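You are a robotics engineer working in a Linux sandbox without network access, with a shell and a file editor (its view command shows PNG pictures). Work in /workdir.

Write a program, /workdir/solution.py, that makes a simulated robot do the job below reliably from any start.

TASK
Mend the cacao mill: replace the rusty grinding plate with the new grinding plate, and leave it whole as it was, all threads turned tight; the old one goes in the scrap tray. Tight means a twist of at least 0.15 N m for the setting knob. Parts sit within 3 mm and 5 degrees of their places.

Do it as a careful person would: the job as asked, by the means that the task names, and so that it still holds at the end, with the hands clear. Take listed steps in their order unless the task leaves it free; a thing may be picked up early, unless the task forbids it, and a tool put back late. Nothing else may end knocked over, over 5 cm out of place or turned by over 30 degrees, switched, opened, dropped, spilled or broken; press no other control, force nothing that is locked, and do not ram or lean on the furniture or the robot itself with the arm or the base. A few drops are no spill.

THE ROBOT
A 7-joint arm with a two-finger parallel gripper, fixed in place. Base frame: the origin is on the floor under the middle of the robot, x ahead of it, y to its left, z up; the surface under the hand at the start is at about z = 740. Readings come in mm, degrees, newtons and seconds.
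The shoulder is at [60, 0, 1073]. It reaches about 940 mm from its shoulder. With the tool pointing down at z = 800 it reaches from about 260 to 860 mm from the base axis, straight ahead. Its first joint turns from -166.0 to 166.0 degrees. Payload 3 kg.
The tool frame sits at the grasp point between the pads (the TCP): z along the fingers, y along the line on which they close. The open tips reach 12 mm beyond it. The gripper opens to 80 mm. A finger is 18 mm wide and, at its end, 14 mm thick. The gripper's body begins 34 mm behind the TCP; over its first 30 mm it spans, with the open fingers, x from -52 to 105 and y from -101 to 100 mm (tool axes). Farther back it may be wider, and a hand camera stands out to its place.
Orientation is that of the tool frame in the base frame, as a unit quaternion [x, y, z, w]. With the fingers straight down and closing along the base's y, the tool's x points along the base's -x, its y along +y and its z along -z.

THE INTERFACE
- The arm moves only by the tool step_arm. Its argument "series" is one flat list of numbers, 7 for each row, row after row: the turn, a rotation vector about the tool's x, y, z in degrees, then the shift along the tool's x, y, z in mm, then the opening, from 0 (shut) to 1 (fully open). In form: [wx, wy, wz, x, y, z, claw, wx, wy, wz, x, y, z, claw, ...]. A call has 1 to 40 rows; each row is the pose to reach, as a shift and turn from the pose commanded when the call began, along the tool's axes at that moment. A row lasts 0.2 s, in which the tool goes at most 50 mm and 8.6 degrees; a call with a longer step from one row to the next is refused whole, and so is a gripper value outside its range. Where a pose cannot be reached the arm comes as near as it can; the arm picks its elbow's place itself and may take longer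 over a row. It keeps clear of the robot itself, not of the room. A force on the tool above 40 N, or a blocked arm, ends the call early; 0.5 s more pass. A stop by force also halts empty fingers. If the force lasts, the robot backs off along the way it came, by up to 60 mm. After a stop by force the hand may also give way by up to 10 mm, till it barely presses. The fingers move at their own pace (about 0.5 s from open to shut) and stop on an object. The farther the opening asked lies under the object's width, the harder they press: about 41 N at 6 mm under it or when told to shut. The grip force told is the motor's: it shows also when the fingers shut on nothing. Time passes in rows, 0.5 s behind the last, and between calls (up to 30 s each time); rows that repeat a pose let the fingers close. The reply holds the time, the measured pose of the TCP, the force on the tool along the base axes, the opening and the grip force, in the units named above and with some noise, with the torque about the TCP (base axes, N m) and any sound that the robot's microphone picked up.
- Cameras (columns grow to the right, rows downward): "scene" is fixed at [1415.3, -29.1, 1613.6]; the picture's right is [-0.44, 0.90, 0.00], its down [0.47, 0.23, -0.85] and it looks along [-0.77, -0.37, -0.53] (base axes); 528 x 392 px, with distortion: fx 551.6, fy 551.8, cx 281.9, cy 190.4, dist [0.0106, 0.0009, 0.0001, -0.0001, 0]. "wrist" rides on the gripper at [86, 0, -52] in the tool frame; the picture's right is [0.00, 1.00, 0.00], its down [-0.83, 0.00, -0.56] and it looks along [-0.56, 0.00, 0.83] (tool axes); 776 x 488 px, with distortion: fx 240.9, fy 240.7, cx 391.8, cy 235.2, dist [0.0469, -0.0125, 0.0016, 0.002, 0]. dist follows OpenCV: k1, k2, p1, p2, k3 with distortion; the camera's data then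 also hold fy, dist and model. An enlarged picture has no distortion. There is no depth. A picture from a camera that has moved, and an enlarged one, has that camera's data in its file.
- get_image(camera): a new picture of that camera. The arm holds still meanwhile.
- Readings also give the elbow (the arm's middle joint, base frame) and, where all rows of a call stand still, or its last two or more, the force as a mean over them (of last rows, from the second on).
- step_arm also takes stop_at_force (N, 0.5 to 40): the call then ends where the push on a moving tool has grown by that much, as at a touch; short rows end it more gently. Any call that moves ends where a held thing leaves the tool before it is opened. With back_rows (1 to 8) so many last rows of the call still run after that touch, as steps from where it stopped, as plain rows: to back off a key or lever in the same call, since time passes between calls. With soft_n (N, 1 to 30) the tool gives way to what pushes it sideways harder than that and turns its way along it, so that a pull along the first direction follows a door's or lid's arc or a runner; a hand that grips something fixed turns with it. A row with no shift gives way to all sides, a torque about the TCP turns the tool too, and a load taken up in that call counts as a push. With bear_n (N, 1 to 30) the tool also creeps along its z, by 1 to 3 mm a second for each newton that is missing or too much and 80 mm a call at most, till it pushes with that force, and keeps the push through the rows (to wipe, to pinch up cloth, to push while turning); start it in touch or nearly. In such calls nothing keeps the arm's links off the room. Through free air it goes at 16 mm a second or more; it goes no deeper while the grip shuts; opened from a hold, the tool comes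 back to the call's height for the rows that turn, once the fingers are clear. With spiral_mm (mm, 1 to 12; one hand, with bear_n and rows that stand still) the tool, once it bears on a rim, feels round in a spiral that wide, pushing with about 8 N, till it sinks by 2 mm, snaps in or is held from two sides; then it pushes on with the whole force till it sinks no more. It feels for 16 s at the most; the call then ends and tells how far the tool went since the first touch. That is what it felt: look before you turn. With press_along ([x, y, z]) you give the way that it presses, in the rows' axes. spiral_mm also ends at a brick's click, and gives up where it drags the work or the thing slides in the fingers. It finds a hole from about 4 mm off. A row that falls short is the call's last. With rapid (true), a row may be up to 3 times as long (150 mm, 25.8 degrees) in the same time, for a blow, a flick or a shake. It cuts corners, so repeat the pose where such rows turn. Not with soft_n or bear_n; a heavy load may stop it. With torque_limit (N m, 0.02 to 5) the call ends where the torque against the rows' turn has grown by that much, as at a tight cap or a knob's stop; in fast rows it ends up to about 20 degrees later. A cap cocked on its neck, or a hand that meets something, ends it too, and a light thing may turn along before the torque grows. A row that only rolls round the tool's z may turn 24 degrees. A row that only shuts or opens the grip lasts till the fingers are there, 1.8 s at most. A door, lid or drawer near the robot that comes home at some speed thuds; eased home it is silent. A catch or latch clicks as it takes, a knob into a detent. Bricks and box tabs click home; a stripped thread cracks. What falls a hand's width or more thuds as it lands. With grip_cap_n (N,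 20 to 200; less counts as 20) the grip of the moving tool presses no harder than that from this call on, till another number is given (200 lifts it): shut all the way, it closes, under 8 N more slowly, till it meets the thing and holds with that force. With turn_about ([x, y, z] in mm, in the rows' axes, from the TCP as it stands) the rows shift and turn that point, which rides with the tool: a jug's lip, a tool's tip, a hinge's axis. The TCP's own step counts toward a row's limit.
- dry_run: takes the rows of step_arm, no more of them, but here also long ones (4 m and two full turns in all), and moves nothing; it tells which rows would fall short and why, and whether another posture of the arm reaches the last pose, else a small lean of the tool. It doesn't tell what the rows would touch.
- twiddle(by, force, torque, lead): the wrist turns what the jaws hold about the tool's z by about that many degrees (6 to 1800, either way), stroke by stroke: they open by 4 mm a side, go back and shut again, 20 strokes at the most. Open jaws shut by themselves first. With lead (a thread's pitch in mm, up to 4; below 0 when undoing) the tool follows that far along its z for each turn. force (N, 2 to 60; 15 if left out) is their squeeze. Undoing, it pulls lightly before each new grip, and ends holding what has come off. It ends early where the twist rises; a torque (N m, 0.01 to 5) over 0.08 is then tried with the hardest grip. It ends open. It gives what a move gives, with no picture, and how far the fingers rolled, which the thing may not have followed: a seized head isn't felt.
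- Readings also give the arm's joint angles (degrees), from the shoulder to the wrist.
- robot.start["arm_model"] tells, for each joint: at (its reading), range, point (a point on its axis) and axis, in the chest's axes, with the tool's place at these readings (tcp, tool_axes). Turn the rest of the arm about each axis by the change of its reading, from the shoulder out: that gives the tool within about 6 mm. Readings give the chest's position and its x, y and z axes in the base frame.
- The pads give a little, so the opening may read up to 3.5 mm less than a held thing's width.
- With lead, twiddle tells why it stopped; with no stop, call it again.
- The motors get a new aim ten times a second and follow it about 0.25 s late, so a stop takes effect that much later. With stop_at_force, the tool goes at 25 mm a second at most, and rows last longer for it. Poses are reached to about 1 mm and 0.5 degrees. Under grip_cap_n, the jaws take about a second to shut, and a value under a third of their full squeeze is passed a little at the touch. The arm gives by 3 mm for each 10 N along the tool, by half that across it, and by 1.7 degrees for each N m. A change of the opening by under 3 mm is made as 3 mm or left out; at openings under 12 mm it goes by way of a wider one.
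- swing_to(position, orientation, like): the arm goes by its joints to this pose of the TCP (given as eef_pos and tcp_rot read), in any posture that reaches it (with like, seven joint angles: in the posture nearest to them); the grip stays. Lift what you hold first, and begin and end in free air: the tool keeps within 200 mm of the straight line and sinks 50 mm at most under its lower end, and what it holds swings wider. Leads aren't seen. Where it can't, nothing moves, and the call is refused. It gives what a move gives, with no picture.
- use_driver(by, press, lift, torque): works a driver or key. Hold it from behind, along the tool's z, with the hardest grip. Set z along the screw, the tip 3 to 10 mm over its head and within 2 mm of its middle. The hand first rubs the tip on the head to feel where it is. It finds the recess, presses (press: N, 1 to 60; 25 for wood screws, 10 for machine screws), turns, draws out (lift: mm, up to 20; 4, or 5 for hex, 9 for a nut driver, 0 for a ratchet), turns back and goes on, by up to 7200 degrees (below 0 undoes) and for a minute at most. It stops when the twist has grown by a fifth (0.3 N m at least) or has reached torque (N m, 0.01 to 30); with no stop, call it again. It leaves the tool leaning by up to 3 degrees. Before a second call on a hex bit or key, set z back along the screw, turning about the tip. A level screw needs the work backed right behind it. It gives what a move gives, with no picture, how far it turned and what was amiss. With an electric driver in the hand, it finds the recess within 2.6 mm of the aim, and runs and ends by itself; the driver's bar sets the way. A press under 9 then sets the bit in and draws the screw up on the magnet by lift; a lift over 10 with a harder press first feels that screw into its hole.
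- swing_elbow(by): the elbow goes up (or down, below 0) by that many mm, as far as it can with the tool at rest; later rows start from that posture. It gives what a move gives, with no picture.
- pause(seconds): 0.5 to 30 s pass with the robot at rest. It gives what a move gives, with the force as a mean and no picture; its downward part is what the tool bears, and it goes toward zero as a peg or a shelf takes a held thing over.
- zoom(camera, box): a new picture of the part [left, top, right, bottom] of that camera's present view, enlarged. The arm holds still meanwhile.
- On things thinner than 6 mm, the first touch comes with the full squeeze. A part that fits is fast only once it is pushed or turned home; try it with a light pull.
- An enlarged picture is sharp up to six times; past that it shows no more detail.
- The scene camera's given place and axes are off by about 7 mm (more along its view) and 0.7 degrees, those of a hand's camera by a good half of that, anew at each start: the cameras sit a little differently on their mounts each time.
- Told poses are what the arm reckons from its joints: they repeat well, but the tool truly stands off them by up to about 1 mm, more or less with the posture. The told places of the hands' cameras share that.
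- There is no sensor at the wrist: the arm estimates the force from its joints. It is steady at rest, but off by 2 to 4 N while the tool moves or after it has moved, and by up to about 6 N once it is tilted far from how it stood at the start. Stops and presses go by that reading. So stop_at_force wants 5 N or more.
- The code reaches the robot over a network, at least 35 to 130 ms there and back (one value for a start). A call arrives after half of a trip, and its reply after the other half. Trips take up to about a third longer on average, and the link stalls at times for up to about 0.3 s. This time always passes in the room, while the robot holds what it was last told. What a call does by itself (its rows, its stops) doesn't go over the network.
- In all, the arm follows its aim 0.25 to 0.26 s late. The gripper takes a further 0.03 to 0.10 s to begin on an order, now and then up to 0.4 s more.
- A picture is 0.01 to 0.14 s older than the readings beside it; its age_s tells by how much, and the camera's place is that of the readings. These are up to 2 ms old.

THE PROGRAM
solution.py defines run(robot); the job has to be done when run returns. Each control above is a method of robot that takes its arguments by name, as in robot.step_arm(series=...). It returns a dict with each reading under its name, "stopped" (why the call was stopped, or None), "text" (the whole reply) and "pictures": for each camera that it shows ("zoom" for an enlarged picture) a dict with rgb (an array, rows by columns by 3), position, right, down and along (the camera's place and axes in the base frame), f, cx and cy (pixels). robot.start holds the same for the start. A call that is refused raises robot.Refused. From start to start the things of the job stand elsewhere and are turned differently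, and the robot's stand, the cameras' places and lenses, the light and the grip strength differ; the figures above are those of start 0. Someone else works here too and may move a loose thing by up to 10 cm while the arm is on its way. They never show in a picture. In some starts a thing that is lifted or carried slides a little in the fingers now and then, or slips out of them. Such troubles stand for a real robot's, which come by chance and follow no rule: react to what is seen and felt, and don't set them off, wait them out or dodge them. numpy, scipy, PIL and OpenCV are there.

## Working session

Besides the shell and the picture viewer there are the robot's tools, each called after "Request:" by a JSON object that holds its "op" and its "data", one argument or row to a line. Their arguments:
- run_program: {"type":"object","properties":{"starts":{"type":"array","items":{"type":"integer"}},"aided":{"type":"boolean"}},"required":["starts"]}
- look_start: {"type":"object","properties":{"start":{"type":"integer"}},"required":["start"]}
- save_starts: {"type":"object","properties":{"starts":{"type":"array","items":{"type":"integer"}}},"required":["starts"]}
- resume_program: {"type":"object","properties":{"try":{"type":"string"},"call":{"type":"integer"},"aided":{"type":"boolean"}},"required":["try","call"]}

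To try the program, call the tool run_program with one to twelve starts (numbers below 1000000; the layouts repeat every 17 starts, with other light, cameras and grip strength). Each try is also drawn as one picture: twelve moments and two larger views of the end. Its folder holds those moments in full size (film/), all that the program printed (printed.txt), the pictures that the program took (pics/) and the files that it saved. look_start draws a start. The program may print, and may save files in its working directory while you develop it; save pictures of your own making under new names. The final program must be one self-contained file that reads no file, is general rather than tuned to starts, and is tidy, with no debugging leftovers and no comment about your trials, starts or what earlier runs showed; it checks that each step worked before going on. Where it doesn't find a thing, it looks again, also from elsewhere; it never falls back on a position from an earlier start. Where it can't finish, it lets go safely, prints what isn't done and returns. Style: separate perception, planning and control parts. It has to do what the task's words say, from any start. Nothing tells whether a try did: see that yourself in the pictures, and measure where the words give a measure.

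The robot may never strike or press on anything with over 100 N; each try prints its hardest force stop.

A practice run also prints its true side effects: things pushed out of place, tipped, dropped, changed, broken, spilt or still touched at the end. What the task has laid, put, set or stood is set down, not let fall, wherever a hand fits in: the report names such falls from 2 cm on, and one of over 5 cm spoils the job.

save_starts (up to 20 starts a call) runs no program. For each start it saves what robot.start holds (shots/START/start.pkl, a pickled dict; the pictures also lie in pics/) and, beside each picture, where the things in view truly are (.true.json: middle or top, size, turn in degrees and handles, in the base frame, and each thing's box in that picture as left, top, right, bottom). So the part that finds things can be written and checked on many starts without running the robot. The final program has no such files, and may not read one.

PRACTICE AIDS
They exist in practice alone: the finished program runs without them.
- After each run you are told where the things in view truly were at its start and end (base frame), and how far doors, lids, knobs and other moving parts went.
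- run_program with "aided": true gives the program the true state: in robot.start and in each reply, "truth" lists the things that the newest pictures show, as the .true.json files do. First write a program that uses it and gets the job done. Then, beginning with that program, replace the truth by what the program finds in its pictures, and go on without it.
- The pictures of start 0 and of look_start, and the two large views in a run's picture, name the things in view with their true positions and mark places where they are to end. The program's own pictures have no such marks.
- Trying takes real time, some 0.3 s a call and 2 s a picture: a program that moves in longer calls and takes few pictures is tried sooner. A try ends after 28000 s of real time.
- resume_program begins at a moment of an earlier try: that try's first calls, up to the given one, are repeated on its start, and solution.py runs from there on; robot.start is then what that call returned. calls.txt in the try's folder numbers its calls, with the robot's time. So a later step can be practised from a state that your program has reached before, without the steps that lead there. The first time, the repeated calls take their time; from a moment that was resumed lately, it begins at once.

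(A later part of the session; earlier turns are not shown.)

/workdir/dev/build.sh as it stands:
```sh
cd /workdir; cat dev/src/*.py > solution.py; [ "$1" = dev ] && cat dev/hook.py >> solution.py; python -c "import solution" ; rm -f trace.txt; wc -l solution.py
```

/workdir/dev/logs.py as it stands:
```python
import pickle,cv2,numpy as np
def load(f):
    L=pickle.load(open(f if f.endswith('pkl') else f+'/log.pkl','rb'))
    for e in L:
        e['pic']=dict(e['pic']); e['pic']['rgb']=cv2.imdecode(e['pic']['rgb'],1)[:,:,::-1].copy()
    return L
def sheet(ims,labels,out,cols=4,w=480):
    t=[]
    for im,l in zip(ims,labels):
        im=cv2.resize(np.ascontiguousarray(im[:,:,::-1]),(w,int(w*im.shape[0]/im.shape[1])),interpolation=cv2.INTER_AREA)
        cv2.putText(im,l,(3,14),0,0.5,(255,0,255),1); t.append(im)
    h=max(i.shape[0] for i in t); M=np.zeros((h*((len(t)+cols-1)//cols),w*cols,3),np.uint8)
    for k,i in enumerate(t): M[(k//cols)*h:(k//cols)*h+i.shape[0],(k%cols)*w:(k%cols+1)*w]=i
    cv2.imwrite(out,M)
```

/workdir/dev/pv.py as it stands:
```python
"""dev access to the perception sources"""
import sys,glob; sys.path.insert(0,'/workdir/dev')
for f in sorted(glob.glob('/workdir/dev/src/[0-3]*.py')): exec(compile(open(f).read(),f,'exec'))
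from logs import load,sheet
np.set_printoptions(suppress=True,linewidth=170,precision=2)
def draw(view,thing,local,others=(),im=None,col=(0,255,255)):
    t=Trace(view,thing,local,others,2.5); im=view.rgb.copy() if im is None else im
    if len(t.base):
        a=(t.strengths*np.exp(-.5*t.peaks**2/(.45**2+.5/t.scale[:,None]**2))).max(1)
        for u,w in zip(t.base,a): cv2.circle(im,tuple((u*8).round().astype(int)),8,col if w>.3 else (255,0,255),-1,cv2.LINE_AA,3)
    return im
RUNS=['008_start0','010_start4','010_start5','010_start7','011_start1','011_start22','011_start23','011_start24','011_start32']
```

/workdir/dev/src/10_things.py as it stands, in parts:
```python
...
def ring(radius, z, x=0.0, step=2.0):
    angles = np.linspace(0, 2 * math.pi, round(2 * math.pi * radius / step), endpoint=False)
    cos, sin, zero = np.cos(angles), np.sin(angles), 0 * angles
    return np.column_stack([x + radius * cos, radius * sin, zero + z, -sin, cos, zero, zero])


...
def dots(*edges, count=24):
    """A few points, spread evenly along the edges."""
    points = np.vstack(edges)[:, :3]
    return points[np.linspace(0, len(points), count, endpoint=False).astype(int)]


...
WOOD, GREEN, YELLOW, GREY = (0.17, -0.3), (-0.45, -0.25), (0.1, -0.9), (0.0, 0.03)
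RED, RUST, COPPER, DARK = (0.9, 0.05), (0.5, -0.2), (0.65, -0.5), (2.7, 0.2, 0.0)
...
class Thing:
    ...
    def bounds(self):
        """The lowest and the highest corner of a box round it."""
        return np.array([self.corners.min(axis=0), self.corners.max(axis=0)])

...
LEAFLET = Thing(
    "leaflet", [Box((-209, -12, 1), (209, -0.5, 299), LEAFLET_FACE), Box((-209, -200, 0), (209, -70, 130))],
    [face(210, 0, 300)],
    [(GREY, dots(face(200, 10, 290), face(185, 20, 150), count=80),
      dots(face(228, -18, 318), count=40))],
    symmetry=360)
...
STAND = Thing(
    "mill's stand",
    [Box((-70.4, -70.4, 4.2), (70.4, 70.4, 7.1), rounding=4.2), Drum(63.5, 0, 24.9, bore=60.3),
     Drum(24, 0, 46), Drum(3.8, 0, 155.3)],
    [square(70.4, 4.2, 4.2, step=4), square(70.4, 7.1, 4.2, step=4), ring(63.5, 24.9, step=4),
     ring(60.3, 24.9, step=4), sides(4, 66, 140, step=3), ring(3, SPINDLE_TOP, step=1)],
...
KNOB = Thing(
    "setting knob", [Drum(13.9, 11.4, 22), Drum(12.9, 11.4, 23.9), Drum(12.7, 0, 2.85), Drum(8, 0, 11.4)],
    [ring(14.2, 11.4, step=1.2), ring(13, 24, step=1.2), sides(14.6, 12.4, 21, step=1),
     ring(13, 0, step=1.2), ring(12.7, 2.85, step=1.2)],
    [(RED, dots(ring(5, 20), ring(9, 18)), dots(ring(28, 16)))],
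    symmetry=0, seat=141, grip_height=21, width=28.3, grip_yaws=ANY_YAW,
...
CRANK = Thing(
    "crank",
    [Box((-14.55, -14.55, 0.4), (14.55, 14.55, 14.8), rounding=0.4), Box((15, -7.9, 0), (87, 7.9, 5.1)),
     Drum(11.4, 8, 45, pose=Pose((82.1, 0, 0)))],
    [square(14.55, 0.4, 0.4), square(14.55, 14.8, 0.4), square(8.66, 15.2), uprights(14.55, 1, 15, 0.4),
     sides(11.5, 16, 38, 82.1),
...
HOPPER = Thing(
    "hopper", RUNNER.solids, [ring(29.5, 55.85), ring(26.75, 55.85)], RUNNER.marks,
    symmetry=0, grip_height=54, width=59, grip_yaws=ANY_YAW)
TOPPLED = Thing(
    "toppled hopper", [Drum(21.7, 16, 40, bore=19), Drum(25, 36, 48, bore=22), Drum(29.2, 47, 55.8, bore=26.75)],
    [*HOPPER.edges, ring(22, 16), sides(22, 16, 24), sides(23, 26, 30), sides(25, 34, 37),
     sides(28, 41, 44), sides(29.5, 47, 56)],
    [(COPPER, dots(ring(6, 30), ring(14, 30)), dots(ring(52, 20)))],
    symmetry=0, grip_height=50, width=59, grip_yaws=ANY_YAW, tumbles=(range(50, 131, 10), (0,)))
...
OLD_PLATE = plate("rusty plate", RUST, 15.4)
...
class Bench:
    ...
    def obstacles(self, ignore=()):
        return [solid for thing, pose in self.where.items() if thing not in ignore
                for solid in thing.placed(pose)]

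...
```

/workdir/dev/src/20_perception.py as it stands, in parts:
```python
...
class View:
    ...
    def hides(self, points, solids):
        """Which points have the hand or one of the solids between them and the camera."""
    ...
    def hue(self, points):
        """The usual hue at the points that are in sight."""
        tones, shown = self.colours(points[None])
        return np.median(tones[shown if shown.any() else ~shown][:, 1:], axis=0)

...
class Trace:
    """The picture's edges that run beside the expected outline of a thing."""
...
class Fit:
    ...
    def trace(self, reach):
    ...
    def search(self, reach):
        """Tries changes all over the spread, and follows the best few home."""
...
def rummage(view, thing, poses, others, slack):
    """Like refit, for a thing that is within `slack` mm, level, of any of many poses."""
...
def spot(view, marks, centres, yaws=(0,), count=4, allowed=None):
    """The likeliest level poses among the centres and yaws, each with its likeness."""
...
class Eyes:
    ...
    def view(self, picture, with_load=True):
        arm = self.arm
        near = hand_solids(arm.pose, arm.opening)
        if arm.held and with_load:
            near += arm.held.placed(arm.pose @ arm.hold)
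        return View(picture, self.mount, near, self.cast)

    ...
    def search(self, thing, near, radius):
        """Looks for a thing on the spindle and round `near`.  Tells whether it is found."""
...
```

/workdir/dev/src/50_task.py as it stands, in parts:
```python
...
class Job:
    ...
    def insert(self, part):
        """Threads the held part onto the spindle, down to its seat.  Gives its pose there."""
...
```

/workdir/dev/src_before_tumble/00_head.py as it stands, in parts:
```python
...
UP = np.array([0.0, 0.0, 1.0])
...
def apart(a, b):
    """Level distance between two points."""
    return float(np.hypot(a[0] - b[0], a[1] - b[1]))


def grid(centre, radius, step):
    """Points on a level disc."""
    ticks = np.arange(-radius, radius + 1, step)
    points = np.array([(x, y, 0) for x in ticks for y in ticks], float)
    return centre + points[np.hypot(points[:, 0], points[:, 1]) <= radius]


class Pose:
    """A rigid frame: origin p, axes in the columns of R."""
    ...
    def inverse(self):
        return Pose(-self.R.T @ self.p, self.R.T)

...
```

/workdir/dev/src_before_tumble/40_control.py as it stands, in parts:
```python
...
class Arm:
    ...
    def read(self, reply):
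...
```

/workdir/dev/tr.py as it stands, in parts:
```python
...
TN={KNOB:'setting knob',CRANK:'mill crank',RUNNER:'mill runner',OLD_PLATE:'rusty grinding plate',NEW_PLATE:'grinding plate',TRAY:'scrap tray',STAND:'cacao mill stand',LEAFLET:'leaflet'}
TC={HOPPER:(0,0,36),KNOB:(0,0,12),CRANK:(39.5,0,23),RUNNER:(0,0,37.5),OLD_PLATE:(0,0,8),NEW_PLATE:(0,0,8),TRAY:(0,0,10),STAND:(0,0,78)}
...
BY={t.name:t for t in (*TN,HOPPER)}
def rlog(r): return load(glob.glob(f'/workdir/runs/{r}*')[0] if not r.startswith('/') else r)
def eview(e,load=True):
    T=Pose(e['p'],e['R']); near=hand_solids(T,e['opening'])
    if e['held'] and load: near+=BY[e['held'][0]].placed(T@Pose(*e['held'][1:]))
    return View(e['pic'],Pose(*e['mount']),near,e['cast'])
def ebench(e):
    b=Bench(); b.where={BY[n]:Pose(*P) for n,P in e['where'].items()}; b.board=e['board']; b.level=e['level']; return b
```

```bash
cd /workdir; cat dev/tr.py; cat dev/tprof.py; python - <<'E'
import re,glob,collections,numpy as np
S=collections.defaultdict(list)
for f in glob.glob('/workdir/runs/02[12]_*/trace.txt'):
    for l in open(f):
        m=re.search(r'measure (.*?) err \[(.*?)\].*sup ([\d.]+)',l)
        if m: S[m[1]].append(float(m[3]))
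for k,v in S.items(): print(k,len(v),np.percentile(v,[0,1,5,25,50,90]).round(2))
E
```

```text
"""truth helpers for perception tests"""
from pv import *
import pickle,json,glob
from logs import sheet
TN={KNOB:'setting knob',CRANK:'mill crank',RUNNER:'mill runner',OLD_PLATE:'rusty grinding plate',NEW_PLATE:'grinding plate',TRAY:'scrap tray',STAND:'cacao mill stand',LEAFLET:'leaflet'}
TC={HOPPER:(0,0,36),KNOB:(0,0,12),CRANK:(39.5,0,23),RUNNER:(0,0,37.5),OLD_PLATE:(0,0,8),NEW_PLATE:(0,0,8),TRAY:(0,0,10),STAND:(0,0,78)}
def true(T,th,myaw):
    if th is LEAFLET: t=T['leaflet']; return Pose.level(t['centre'][:2]+[740],t['yaw']+180)@Pose((0,96,0))
    if th is TRAY: t=T['scrap']; return Pose.level(t['top'][:2]+[752],t['yaw'])
    t=T[TN[th]]; R=turn('z',t['yaw'])
    if th is CRANK: R=R@turn('y',t['tilt'])
    if th is NEW_PLATE and t['tilt']>3: R=Rotation.from_rotvec(-t['tilt']*heading(myaw),degrees=True).as_matrix()@R
    return Pose(np.array(t['centre'])-R@TC[th],R)
def shot(i):
    s=pickle.load(open(f'/workdir/shots/{i}/start.pkl','rb')); T={}
    for f in glob.glob(f'/workdir/shots/{i}/pics/*.true.json'):
        for t in json.load(open(f))['things']: T[t['name']]=t
    return s,T
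def fingers(e):
    T=Pose(e['p'],e['R']); o=e['opening']/2; out=[]
    for s in (1,-1):
        F=T@Pose(R=np.diag([1,s,1]))
        out+=[Box((-10,o-1,-12),(11,o+16,13),F),Box((-12,o+5,-22),(12,o+28,0),F),Box((-12,o+14,-40),(14,o+45,-15),F)]
    return out+[Box((-30,-101,-100),(22,101,-33),T)]
CAL=pickle.load(open('/workdir/dev/cal2.pkl','rb'))[0]
BY={t.name:t for t in (*TN,HOPPER)}
def rlog(r): return load(glob.glob(f'/workdir/runs/{r}*')[0] if not r.startswith('/') else r)
def eview(e,load=True):
    T=Pose(e['p'],e['R']); near=hand_solids(T,e['opening'])
    if e['held'] and load: near+=BY[e['held'][0]].placed(T@Pose(*e['held'][1:]))
    return View(e['pic'],Pose(*e['mount']),near,e['cast'])
def ebench(e):
    b=Bench(); b.where={BY[n]:Pose(*P) for n,P in e['where'].items()}; b.board=e['board']; b.level=e['level']; return b
from tfall import *
ims=[]
for r,k in (('032',2),('034',2),('033',6),('032',6)):
    th=TOPPLED; e=rlog(r)[k]; t=e['truth'][TN[th]]; c=np.array(t['centre'],float); v=eview(e); b=ebench(e)
    ps=[Pose(c-R@TC[th],R) for R in (turn('ZY',(y,t['tilt'])) for y in range(0,360,6))]
    p,s=best(refit(v,th,p,(1,1,1,2,2,0),reach=3) for p in ps)
    ims.append(draw(v,th,v.camera.inverse()@p))
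    out=[]
    for z in range(17,57,3):
        T=Thing('x',[Drum(1,0,1)],[sides(25,z-.6,z+.6,step=.6)],[]); tr=Trace(v,T,v.camera.inverse()@p,(),6)
        cen=v.project(p@(0,0,z)); sg=np.sign(((tr.base-cen)*tr.normals).sum(1))
        out.append(np.median(25+sg*tr.peaks[:,0]))
    print(r,k,round(s,2),np.round(out,1))
sheet(ims,'abcd','/tmp/a.png',2,700)
mill's stand 85 [0.47 0.47 0.51 0.64 0.69 0.75]
crank 115 [0.57 0.58 0.63 0.69 0.73 0.83]
scrap tray 47 [0.5  0.51 0.54 0.57 0.59 0.65]
new plate 80 [0.68 0.7  0.73 0.77 0.82 0.92]
setting knob 321 [0.55 0.61 0.63 0.68 0.71 0.73]
runner 134 [0.62 0.62 0.66 0.71 0.73 0.79]
rusty plate 63 [0.72 0.73 0.74 0.79 0.87 0.9 ]
hopper 37 [0.86 0.86 0.86 0.89 0.9  0.92]
```

```bash
cd /workdir; cp -r dev/src dev/src_tumble0; cat > dev/ed.py <<'E'
def sub(f, old, new, n=1):
    f='/workdir/dev/src/'+f if not f.startswith('/') else f
    import glob
    f=glob.glob(f+'*')[0]; s=open(f).read()
    assert s.count(old)==n, (f, s.count(old), old)
    open(f,'w').write(s.replace(old,new))
E
cat > /tmp/e1.py <<'E'
import sys; sys.path.insert(0,'/workdir/dev')
from ed import sub
sub('00','from dataclasses import dataclass, field','from dataclasses import dataclass, field, replace')
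sub('10','''RED, RUST, COPPER, DARK = (0.9, 0.05), (0.5, -0.2), (0.65, -0.5), (2.7, 0.2, 0.0)''',
'''RED, RUST, COPPER, BRASS = (0.9, 0.05), (0.5, -0.2), (0.65, -0.5), (0.25, -0.7)
DARK = (2.7, 0.2, 0.0)''')
sub('10','''    tumbles: tuple = ((), ())   # the pitches and the rolls at which it may lie after a fall
''','''    tumbles: tuple = ((), ())   # the pitches and the rolls at which it may lie after a fall
    blobs: tuple = ()           # (hue, radius) of the patches that it shows however it lies
    handles: tuple = ()         # other places at which it can be taken, from any side
''')
sub('10','''    @property
    def opening(self):''','''    @property
    def middle(self):
        """The point half way up its axis."""
        return self.bounds[1, 2] / 2 * UP

    @property
    def opening(self):''')
sub('10','''tumbles=(range(0, 76, 15), (0,)))''','''tumbles=(range(0, 76, 15), (0,)), blobs=((hue, 26),))''')
sub('10','''footprint=[(0, 0, 15)], tumbles=(range(0, 181, 15), (0,)))''','''footprint=[(0, 0, 15)],
    tumbles=(range(0, 181, 15), (0,)), blobs=((RED, 13), (BRASS, 13)))''')
sub('10','''    tumbles=((-25, -8, 8, 25), range(-135, 136, 15)))''','''    tumbles=((-25, -8, 8, 25), range(-135, 136, 15)), blobs=((GREY, 14),), handles=((82.1, 0, 30),))''')
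sub('10','''        middle, poses = thing.bounds.mean(axis=0), []
''','''        poses = []
''')
sub('10','''Pose(point - R @ middle, R)''','''Pose(point - R @ thing.middle, R)''')
sub('10','''        self.crank_turn = 0.0       # how the crank is to stand against the stand
''','''        self.crank_turn = 0.0       # how the crank is to stand against the stand
        self.fallen = set()         # the parts that have had a fall
''')
sub('20','''    middle, back = poses[0] @ thing.bounds.mean(axis=0), view.camera.inverse()
''','''    middle, back = poses[0] @ thing.middle, view.camera.inverse()
    sketch = replace(thing, edges=[edge[::2] for edge in thing.edges])
''')
sub('20','''Trace(view, thing, back @ pose, (), reach=0)''','''Trace(view, sketch, back @ pose, (), reach=0)''')
sub('20','''np.clip(trace.base[::2] + offsets''','''np.clip(trace.base + offsets''')
sub('20','''maps[ways[::2, None], y, x]''','''maps[ways[:, None], y, x]''')
sub('20','''def spot_mill(''','''def blob(hue, radius):
    """The marks of a round patch."""
    return [(hue, dots(ring(0.35 * radius, 12, step=1), ring(0.7 * radius, 12, step=1)),
             dots(ring(radius + 16, 12)))]


def spot_mill(''')
E
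python /tmp/e1.py; sh dev/build.sh dev
cat > dev/tfall.py <<'E'
from tr import *
import time
from multiprocessing import Pool
BY[LEAFLET.name]=LEAFLET
CASES={'035':KNOB,'036':KNOB,'037':KNOB,'038':KNOB,'039':CRANK,'040':CRANK,'041':CRANK,'042':CRANK,'043':OLD_PLATE,'045':OLD_PLATE}
ALL=dict(CASES,**{'032':TOPPLED,'033':TOPPLED,'034':TOPPLED})
TN[TOPPLED]='copper hopper'; TC[TOPPLED]=TC[HOPPER]
def one(a):
    r,k=a; th=ALL[r]; L=rlog(r); e=L[k]; w=L[k-1]; t=e['truth'][TN[th]]; c=np.array(t['centre'],float); b=ebench(e); others=b.obstacles()
    v=eview(w); G=[]
    for bl in th.blobs:
        G.append([(g,s) for g,s in spot(v,blob(*bl),grid(np.r_[b.where[STAND].p[:2],b.level],260,5),count=12) if not v.hides(g.p[None]+15*UP,others)[0]][:4])
    want=45 if th is CRANK else 0
    g=min((g for gs in G for g,_ in gs),key=lambda g:abs(apart(g.p,c)-want))
    v=eview(e); t0=time.time()
    p,s=rummage(v,th,b.tumbles(th,g.p),others,30)
    ds=[[(round(apart(g.p,p@th.middle)),round(s,2)) for g,s in gs] for gs in G]
    return f"{r} #{k} {th.name[:7]} spots {ds} err {(p@TC[th]-c).round()} tilt {p.tilt:.0f}/{t['tilt']} sup {s:.2f} hue {v.hue(p@th.marks[0][1]).round(2)} {time.time()-t0:.0f}s", draw(v,th,v.camera.inverse()@p,others)
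if __name__=='__main__':
    with Pool(2) as P: res=P.map(one,[(r,k) for r in (sys.argv[1:] or CASES) for k in (2,4,6)],1)
    print('\n'.join(r[0] for r in res)); sheet([r[1] for r in res],[r[0][:7] for r in res],'/tmp/a.png',3 if len(res)<13 else 6,500 if len(res)<13 else 300)
E
cat dev/pv.py | head -30; cd dev; OMP_NUM_THREADS=1 timeout 570 python tfall.py
```

```text
1911 solution.py
"""dev access to the perception sources"""
import sys,glob; sys.path.insert(0,'/workdir/dev')
for f in sorted(glob.glob('/workdir/dev/src/[0-3]*.py')): exec(compile(open(f).read(),f,'exec'))
from logs import load,sheet
np.set_printoptions(suppress=True,linewidth=170,precision=2)
def draw(view,thing,local,others=(),im=None,col=(0,255,255)):
    t=Trace(view,thing,local,others,2.5); im=view.rgb.copy() if im is None else im
    if len(t.base):
        a=(t.strengths*np.exp(-.5*t.peaks**2/(.45**2+.5/t.scale[:,None]**2))).max(1)
        for u,w in zip(t.base,a): cv2.circle(im,tuple((u*8).round().astype(int)),8,col if w>.3 else (255,0,255),-1,cv2.LINE_AA,3)
    return im
RUNS=['008_start0','010_start4','010_start5','010_start7','011_start1','011_start22','011_start23','011_start24','011_start32']
035 #2 setting spots [[(396, 0.09), (103, 0.08), (123, 0.08), (196, 0.07)], [(3, 0.22), (385, 0.12), (320, 0.08), (343, 0.08)]] err [-1.  0. -1.] tilt 175/180 sup 0.75 hue [ 0.2  -0.67] 5s
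035 #4 setting spots [[(250, 0.11), (193, 0.07), (372, 0.07), (253, 0.07)], [(3, 0.18), (255, 0.08), (178, 0.07), (336, 0.07)]] err [-1.  0.  6.] tilt 178/180 sup 0.67 hue [ 0.31 -0.82] 5s
035 #6 setting spots [[(301, 0.12), (251, 0.1), (253, 0.08), (129, 0.07)], [(114, 0.11), (8, 0.11), (256, 0.08), (78, 0.07)]] err [-0.  0. -2.] tilt 176/180 sup 0.76 hue [ 0.16 -0.58] 5s
036 #2 setting spots [[(5, 0.62), (209, 0.09), (89, 0.07), (200, 0.06)], [(244, 0.15), (200, 0.14), (228, 0.1), (180, 0.09)]] err [-0. -1.  5.] tilt 5/0 sup 0.66 hue [ 0.49 -0.07] 4s
036 #4 setting spots [[(30, 0.11), (163, 0.07), (225, 0.06), (209, 0.06)], [(21, 0.18), (7, 0.1), (120, 0.08), (221, 0.07)]] err [ -65. -142.  -26.] tilt 0/0 sup 0.00 hue [ 0.22 -0.12] 0s
036 #6 setting spots [[(4, 0.61), (319, 0.1), (202, 0.09), (142, 0.07)], [(241, 0.15), (178, 0.11), (163, 0.1), (266, 0.09)]] err [-1. -0.  0.] tilt 7/0 sup 0.64 hue [ 0.47 -0.06] 4s
037 #2 setting spots [[(4, 0.46), (255, 0.07), (118, 0.06), (145, 0.06)], [(268, 0.14), (281, 0.08), (196, 0.08), (299, 0.07)]] err [ 0. -0.  0.] tilt 90/90 sup 0.68 hue [ 0.72 -0.15] 5s
037 #4 setting spots [[(9, 0.39), (243, 0.1), (185, 0.08), (119, 0.07)], [(226, 0.13), (232, 0.08), (354, 0.08), (30, 0.06)]] err [ 0. -1.  0.] tilt 89/90 sup 0.60 hue [ 0.83 -0.11] 4s
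037 #6 setting spots [[(5, 0.38), (267, 0.15), (288, 0.09), (175, 0.08)], [(13, 0.09)]] err [-0. -1. -3.] tilt 93/90 sup 0.56 hue [ 0.72 -0.1 ] 5s
038 #2 setting spots [[(6, 0.42), (134, 0.05), (149, 0.05), (154, 0.04)], [(73, 0.13), (157, 0.08), (14, 0.08), (73, 0.05)]] err [-0. -1. -0.] tilt 90/90 sup 0.62 hue [ 0.68 -0.1 ] 4s
038 #4 setting spots [[(6, 0.44), (210, 0.13), (219, 0.09), (90, 0.08)], [(117, 0.19), (171, 0.09), (138, 0.08), (231, 0.07)]] err [-0. -1.  0.] tilt 89/90 sup 0.61 hue [ 0.77 -0.1 ] 5s
038 #6 setting spots [[(17, 0.48), (214, 0.14), (220, 0.12), (234, 0.11)], [(8, 0.17), (110, 0.14), (70, 0.09), (88, 0.06)]] err [-0. -2.  1.] tilt 90/90 sup 0.56 hue [ 0.73 -0.1 ] 5s
039 #2 crank spots [[(8, 0.29), (80, 0.14), (412, 0.13), (474, 0.1)]] err [-0.  1. -1.] tilt 130/128 sup 0.68 hue [ 0.04 -0.04] 24s
039 #4 crank spots [[(12, 0.36), (190, 0.09), (83, 0.08), (67, 0.07)]] err [-0.  1. -1.] tilt 129/128 sup 0.66 hue [ 0.03 -0.02] 27s
039 #6 crank spots [[(4, 0.17), (334, 0.15), (60, 0.15), (372, 0.15)]] err [ 8. -5.  0.] tilt 123/128 sup 0.52 hue [ 0.11 -0.17] 27s
040 #2 crank spots [[(47, 0.15), (269, 0.12), (22, 0.1), (223, 0.09)]] err [-0. -1. -1.] tilt 9/7 sup 0.72 hue [ 0.03 -0.04] 27s
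040 #4 crank spots [[(47, 0.14), (22, 0.11), (223, 0.09), (176, 0.07)]] err [39. 40. -0.] tilt 13/7 sup 0.67 hue [ 0.03 -0.03] 26s
040 #6 crank spots [[(43, 0.17), (171, 0.13), (18, 0.11)]] err [ 1. -1.  2.] tilt 7/7 sup 0.76 hue [ 0.02 -0.02] 27s
041 #2 crank spots [[(14, 0.22), (321, 0.13), (358, 0.1), (87, 0.09)]] err [-0.  0. -2.] tilt 94/90 sup 0.62 hue [ 0.05 -0.06] 27s
041 #4 crank spots [[(72, 0.26), (26, 0.07), (201, 0.07), (19, 0.07)]] err [ 9. -2. 27.] tilt 59/90 sup 0.51 hue [ 0.15 -0.28] 27s
041 #6 crank spots [[(17, 0.22), (284, 0.11)]] err [-2.  3.  0.] tilt 77/90 sup 0.57 hue [ 0.05 -0.06] 19s
042 #2 crank spots [[(450, 0.13), (372, 0.11), (11, 0.1), (322, 0.1)]] err [124. -74.  11.] tilt 76/90 sup 0.65 hue [ 0.04 -0.09] 26s
042 #4 crank spots [[(102, 0.13), (18, 0.11), (200, 0.04), (68, 0.03)]] err [ 2.  0. -1.] tilt 86/90 sup 0.70 hue [ 0.03 -0.05] 25s
042 #6 crank spots [[(98, 0.13), (155, 0.12), (16, 0.1), (70, 0.1)]] err [ 1. -0. -2.] tilt 93/90 sup 0.71 hue [ 0.02 -0.05] 27s
043 #2 rusty p spots [[(8, 0.3), (95, 0.05), (78, 0.04), (185, 0.04)]] err [-1. -0.  1.] tilt 13/13 sup 0.83 hue [ 0.33 -0.32] 3s
043 #4 rusty p spots [[(8, 0.32), (132, 0.18), (121, 0.18), (151, 0.16)]] err [ 0. -0.  0.] tilt 12/13 sup 0.82 hue [ 0.3  -0.31] 3s
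043 #6 rusty p spots [[(7, 0.33), (179, 0.12), (164, 0.11), (146, 0.09)]] err [-0. -1.  0.] tilt 13/13 sup 0.80 hue [ 0.31 -0.3 ] 3s
045 #2 rusty p spots [[(10, 0.1), (21, 0.03), (101, 0.02), (101, 0.02)]] err [ 0. -0.  1.] tilt 3/0 sup 0.78 hue [ 0.28 -0.26] 3s
045 #4 rusty p spots [[(30, 0.2), (5, 0.14), (85, 0.14), (55, 0.12)]] err [ -34. -206.   -0.] tilt 0/0 sup 0.00 hue [-0.27 -0.18] 0s
045 #6 rusty p spots [[(9, 0.12), (181, 0.06), (154, 0.06), (251, 0.05)]] err [ 0.  0. -0.] tilt 2/0 sup 0.79 hue [ 0.32 -0.3 ] 3s
```

```bash
cd /workdir/dev; OMP_NUM_THREADS=1 timeout 570 python tfall.py 039 040 041 042 | cut -c1-20
```

```text
039 #2 crank spots [
039 #4 crank spots [
039 #6 crank spots [
040 #2 crank spots [
040 #4 crank spots [
040 #6 crank spots [
041 #2 crank spots [
041 #4 crank spots [
041 #6 crank spots [
042 #2 crank spots [
042 #4 crank spots [
042 #6 crank spots [
```

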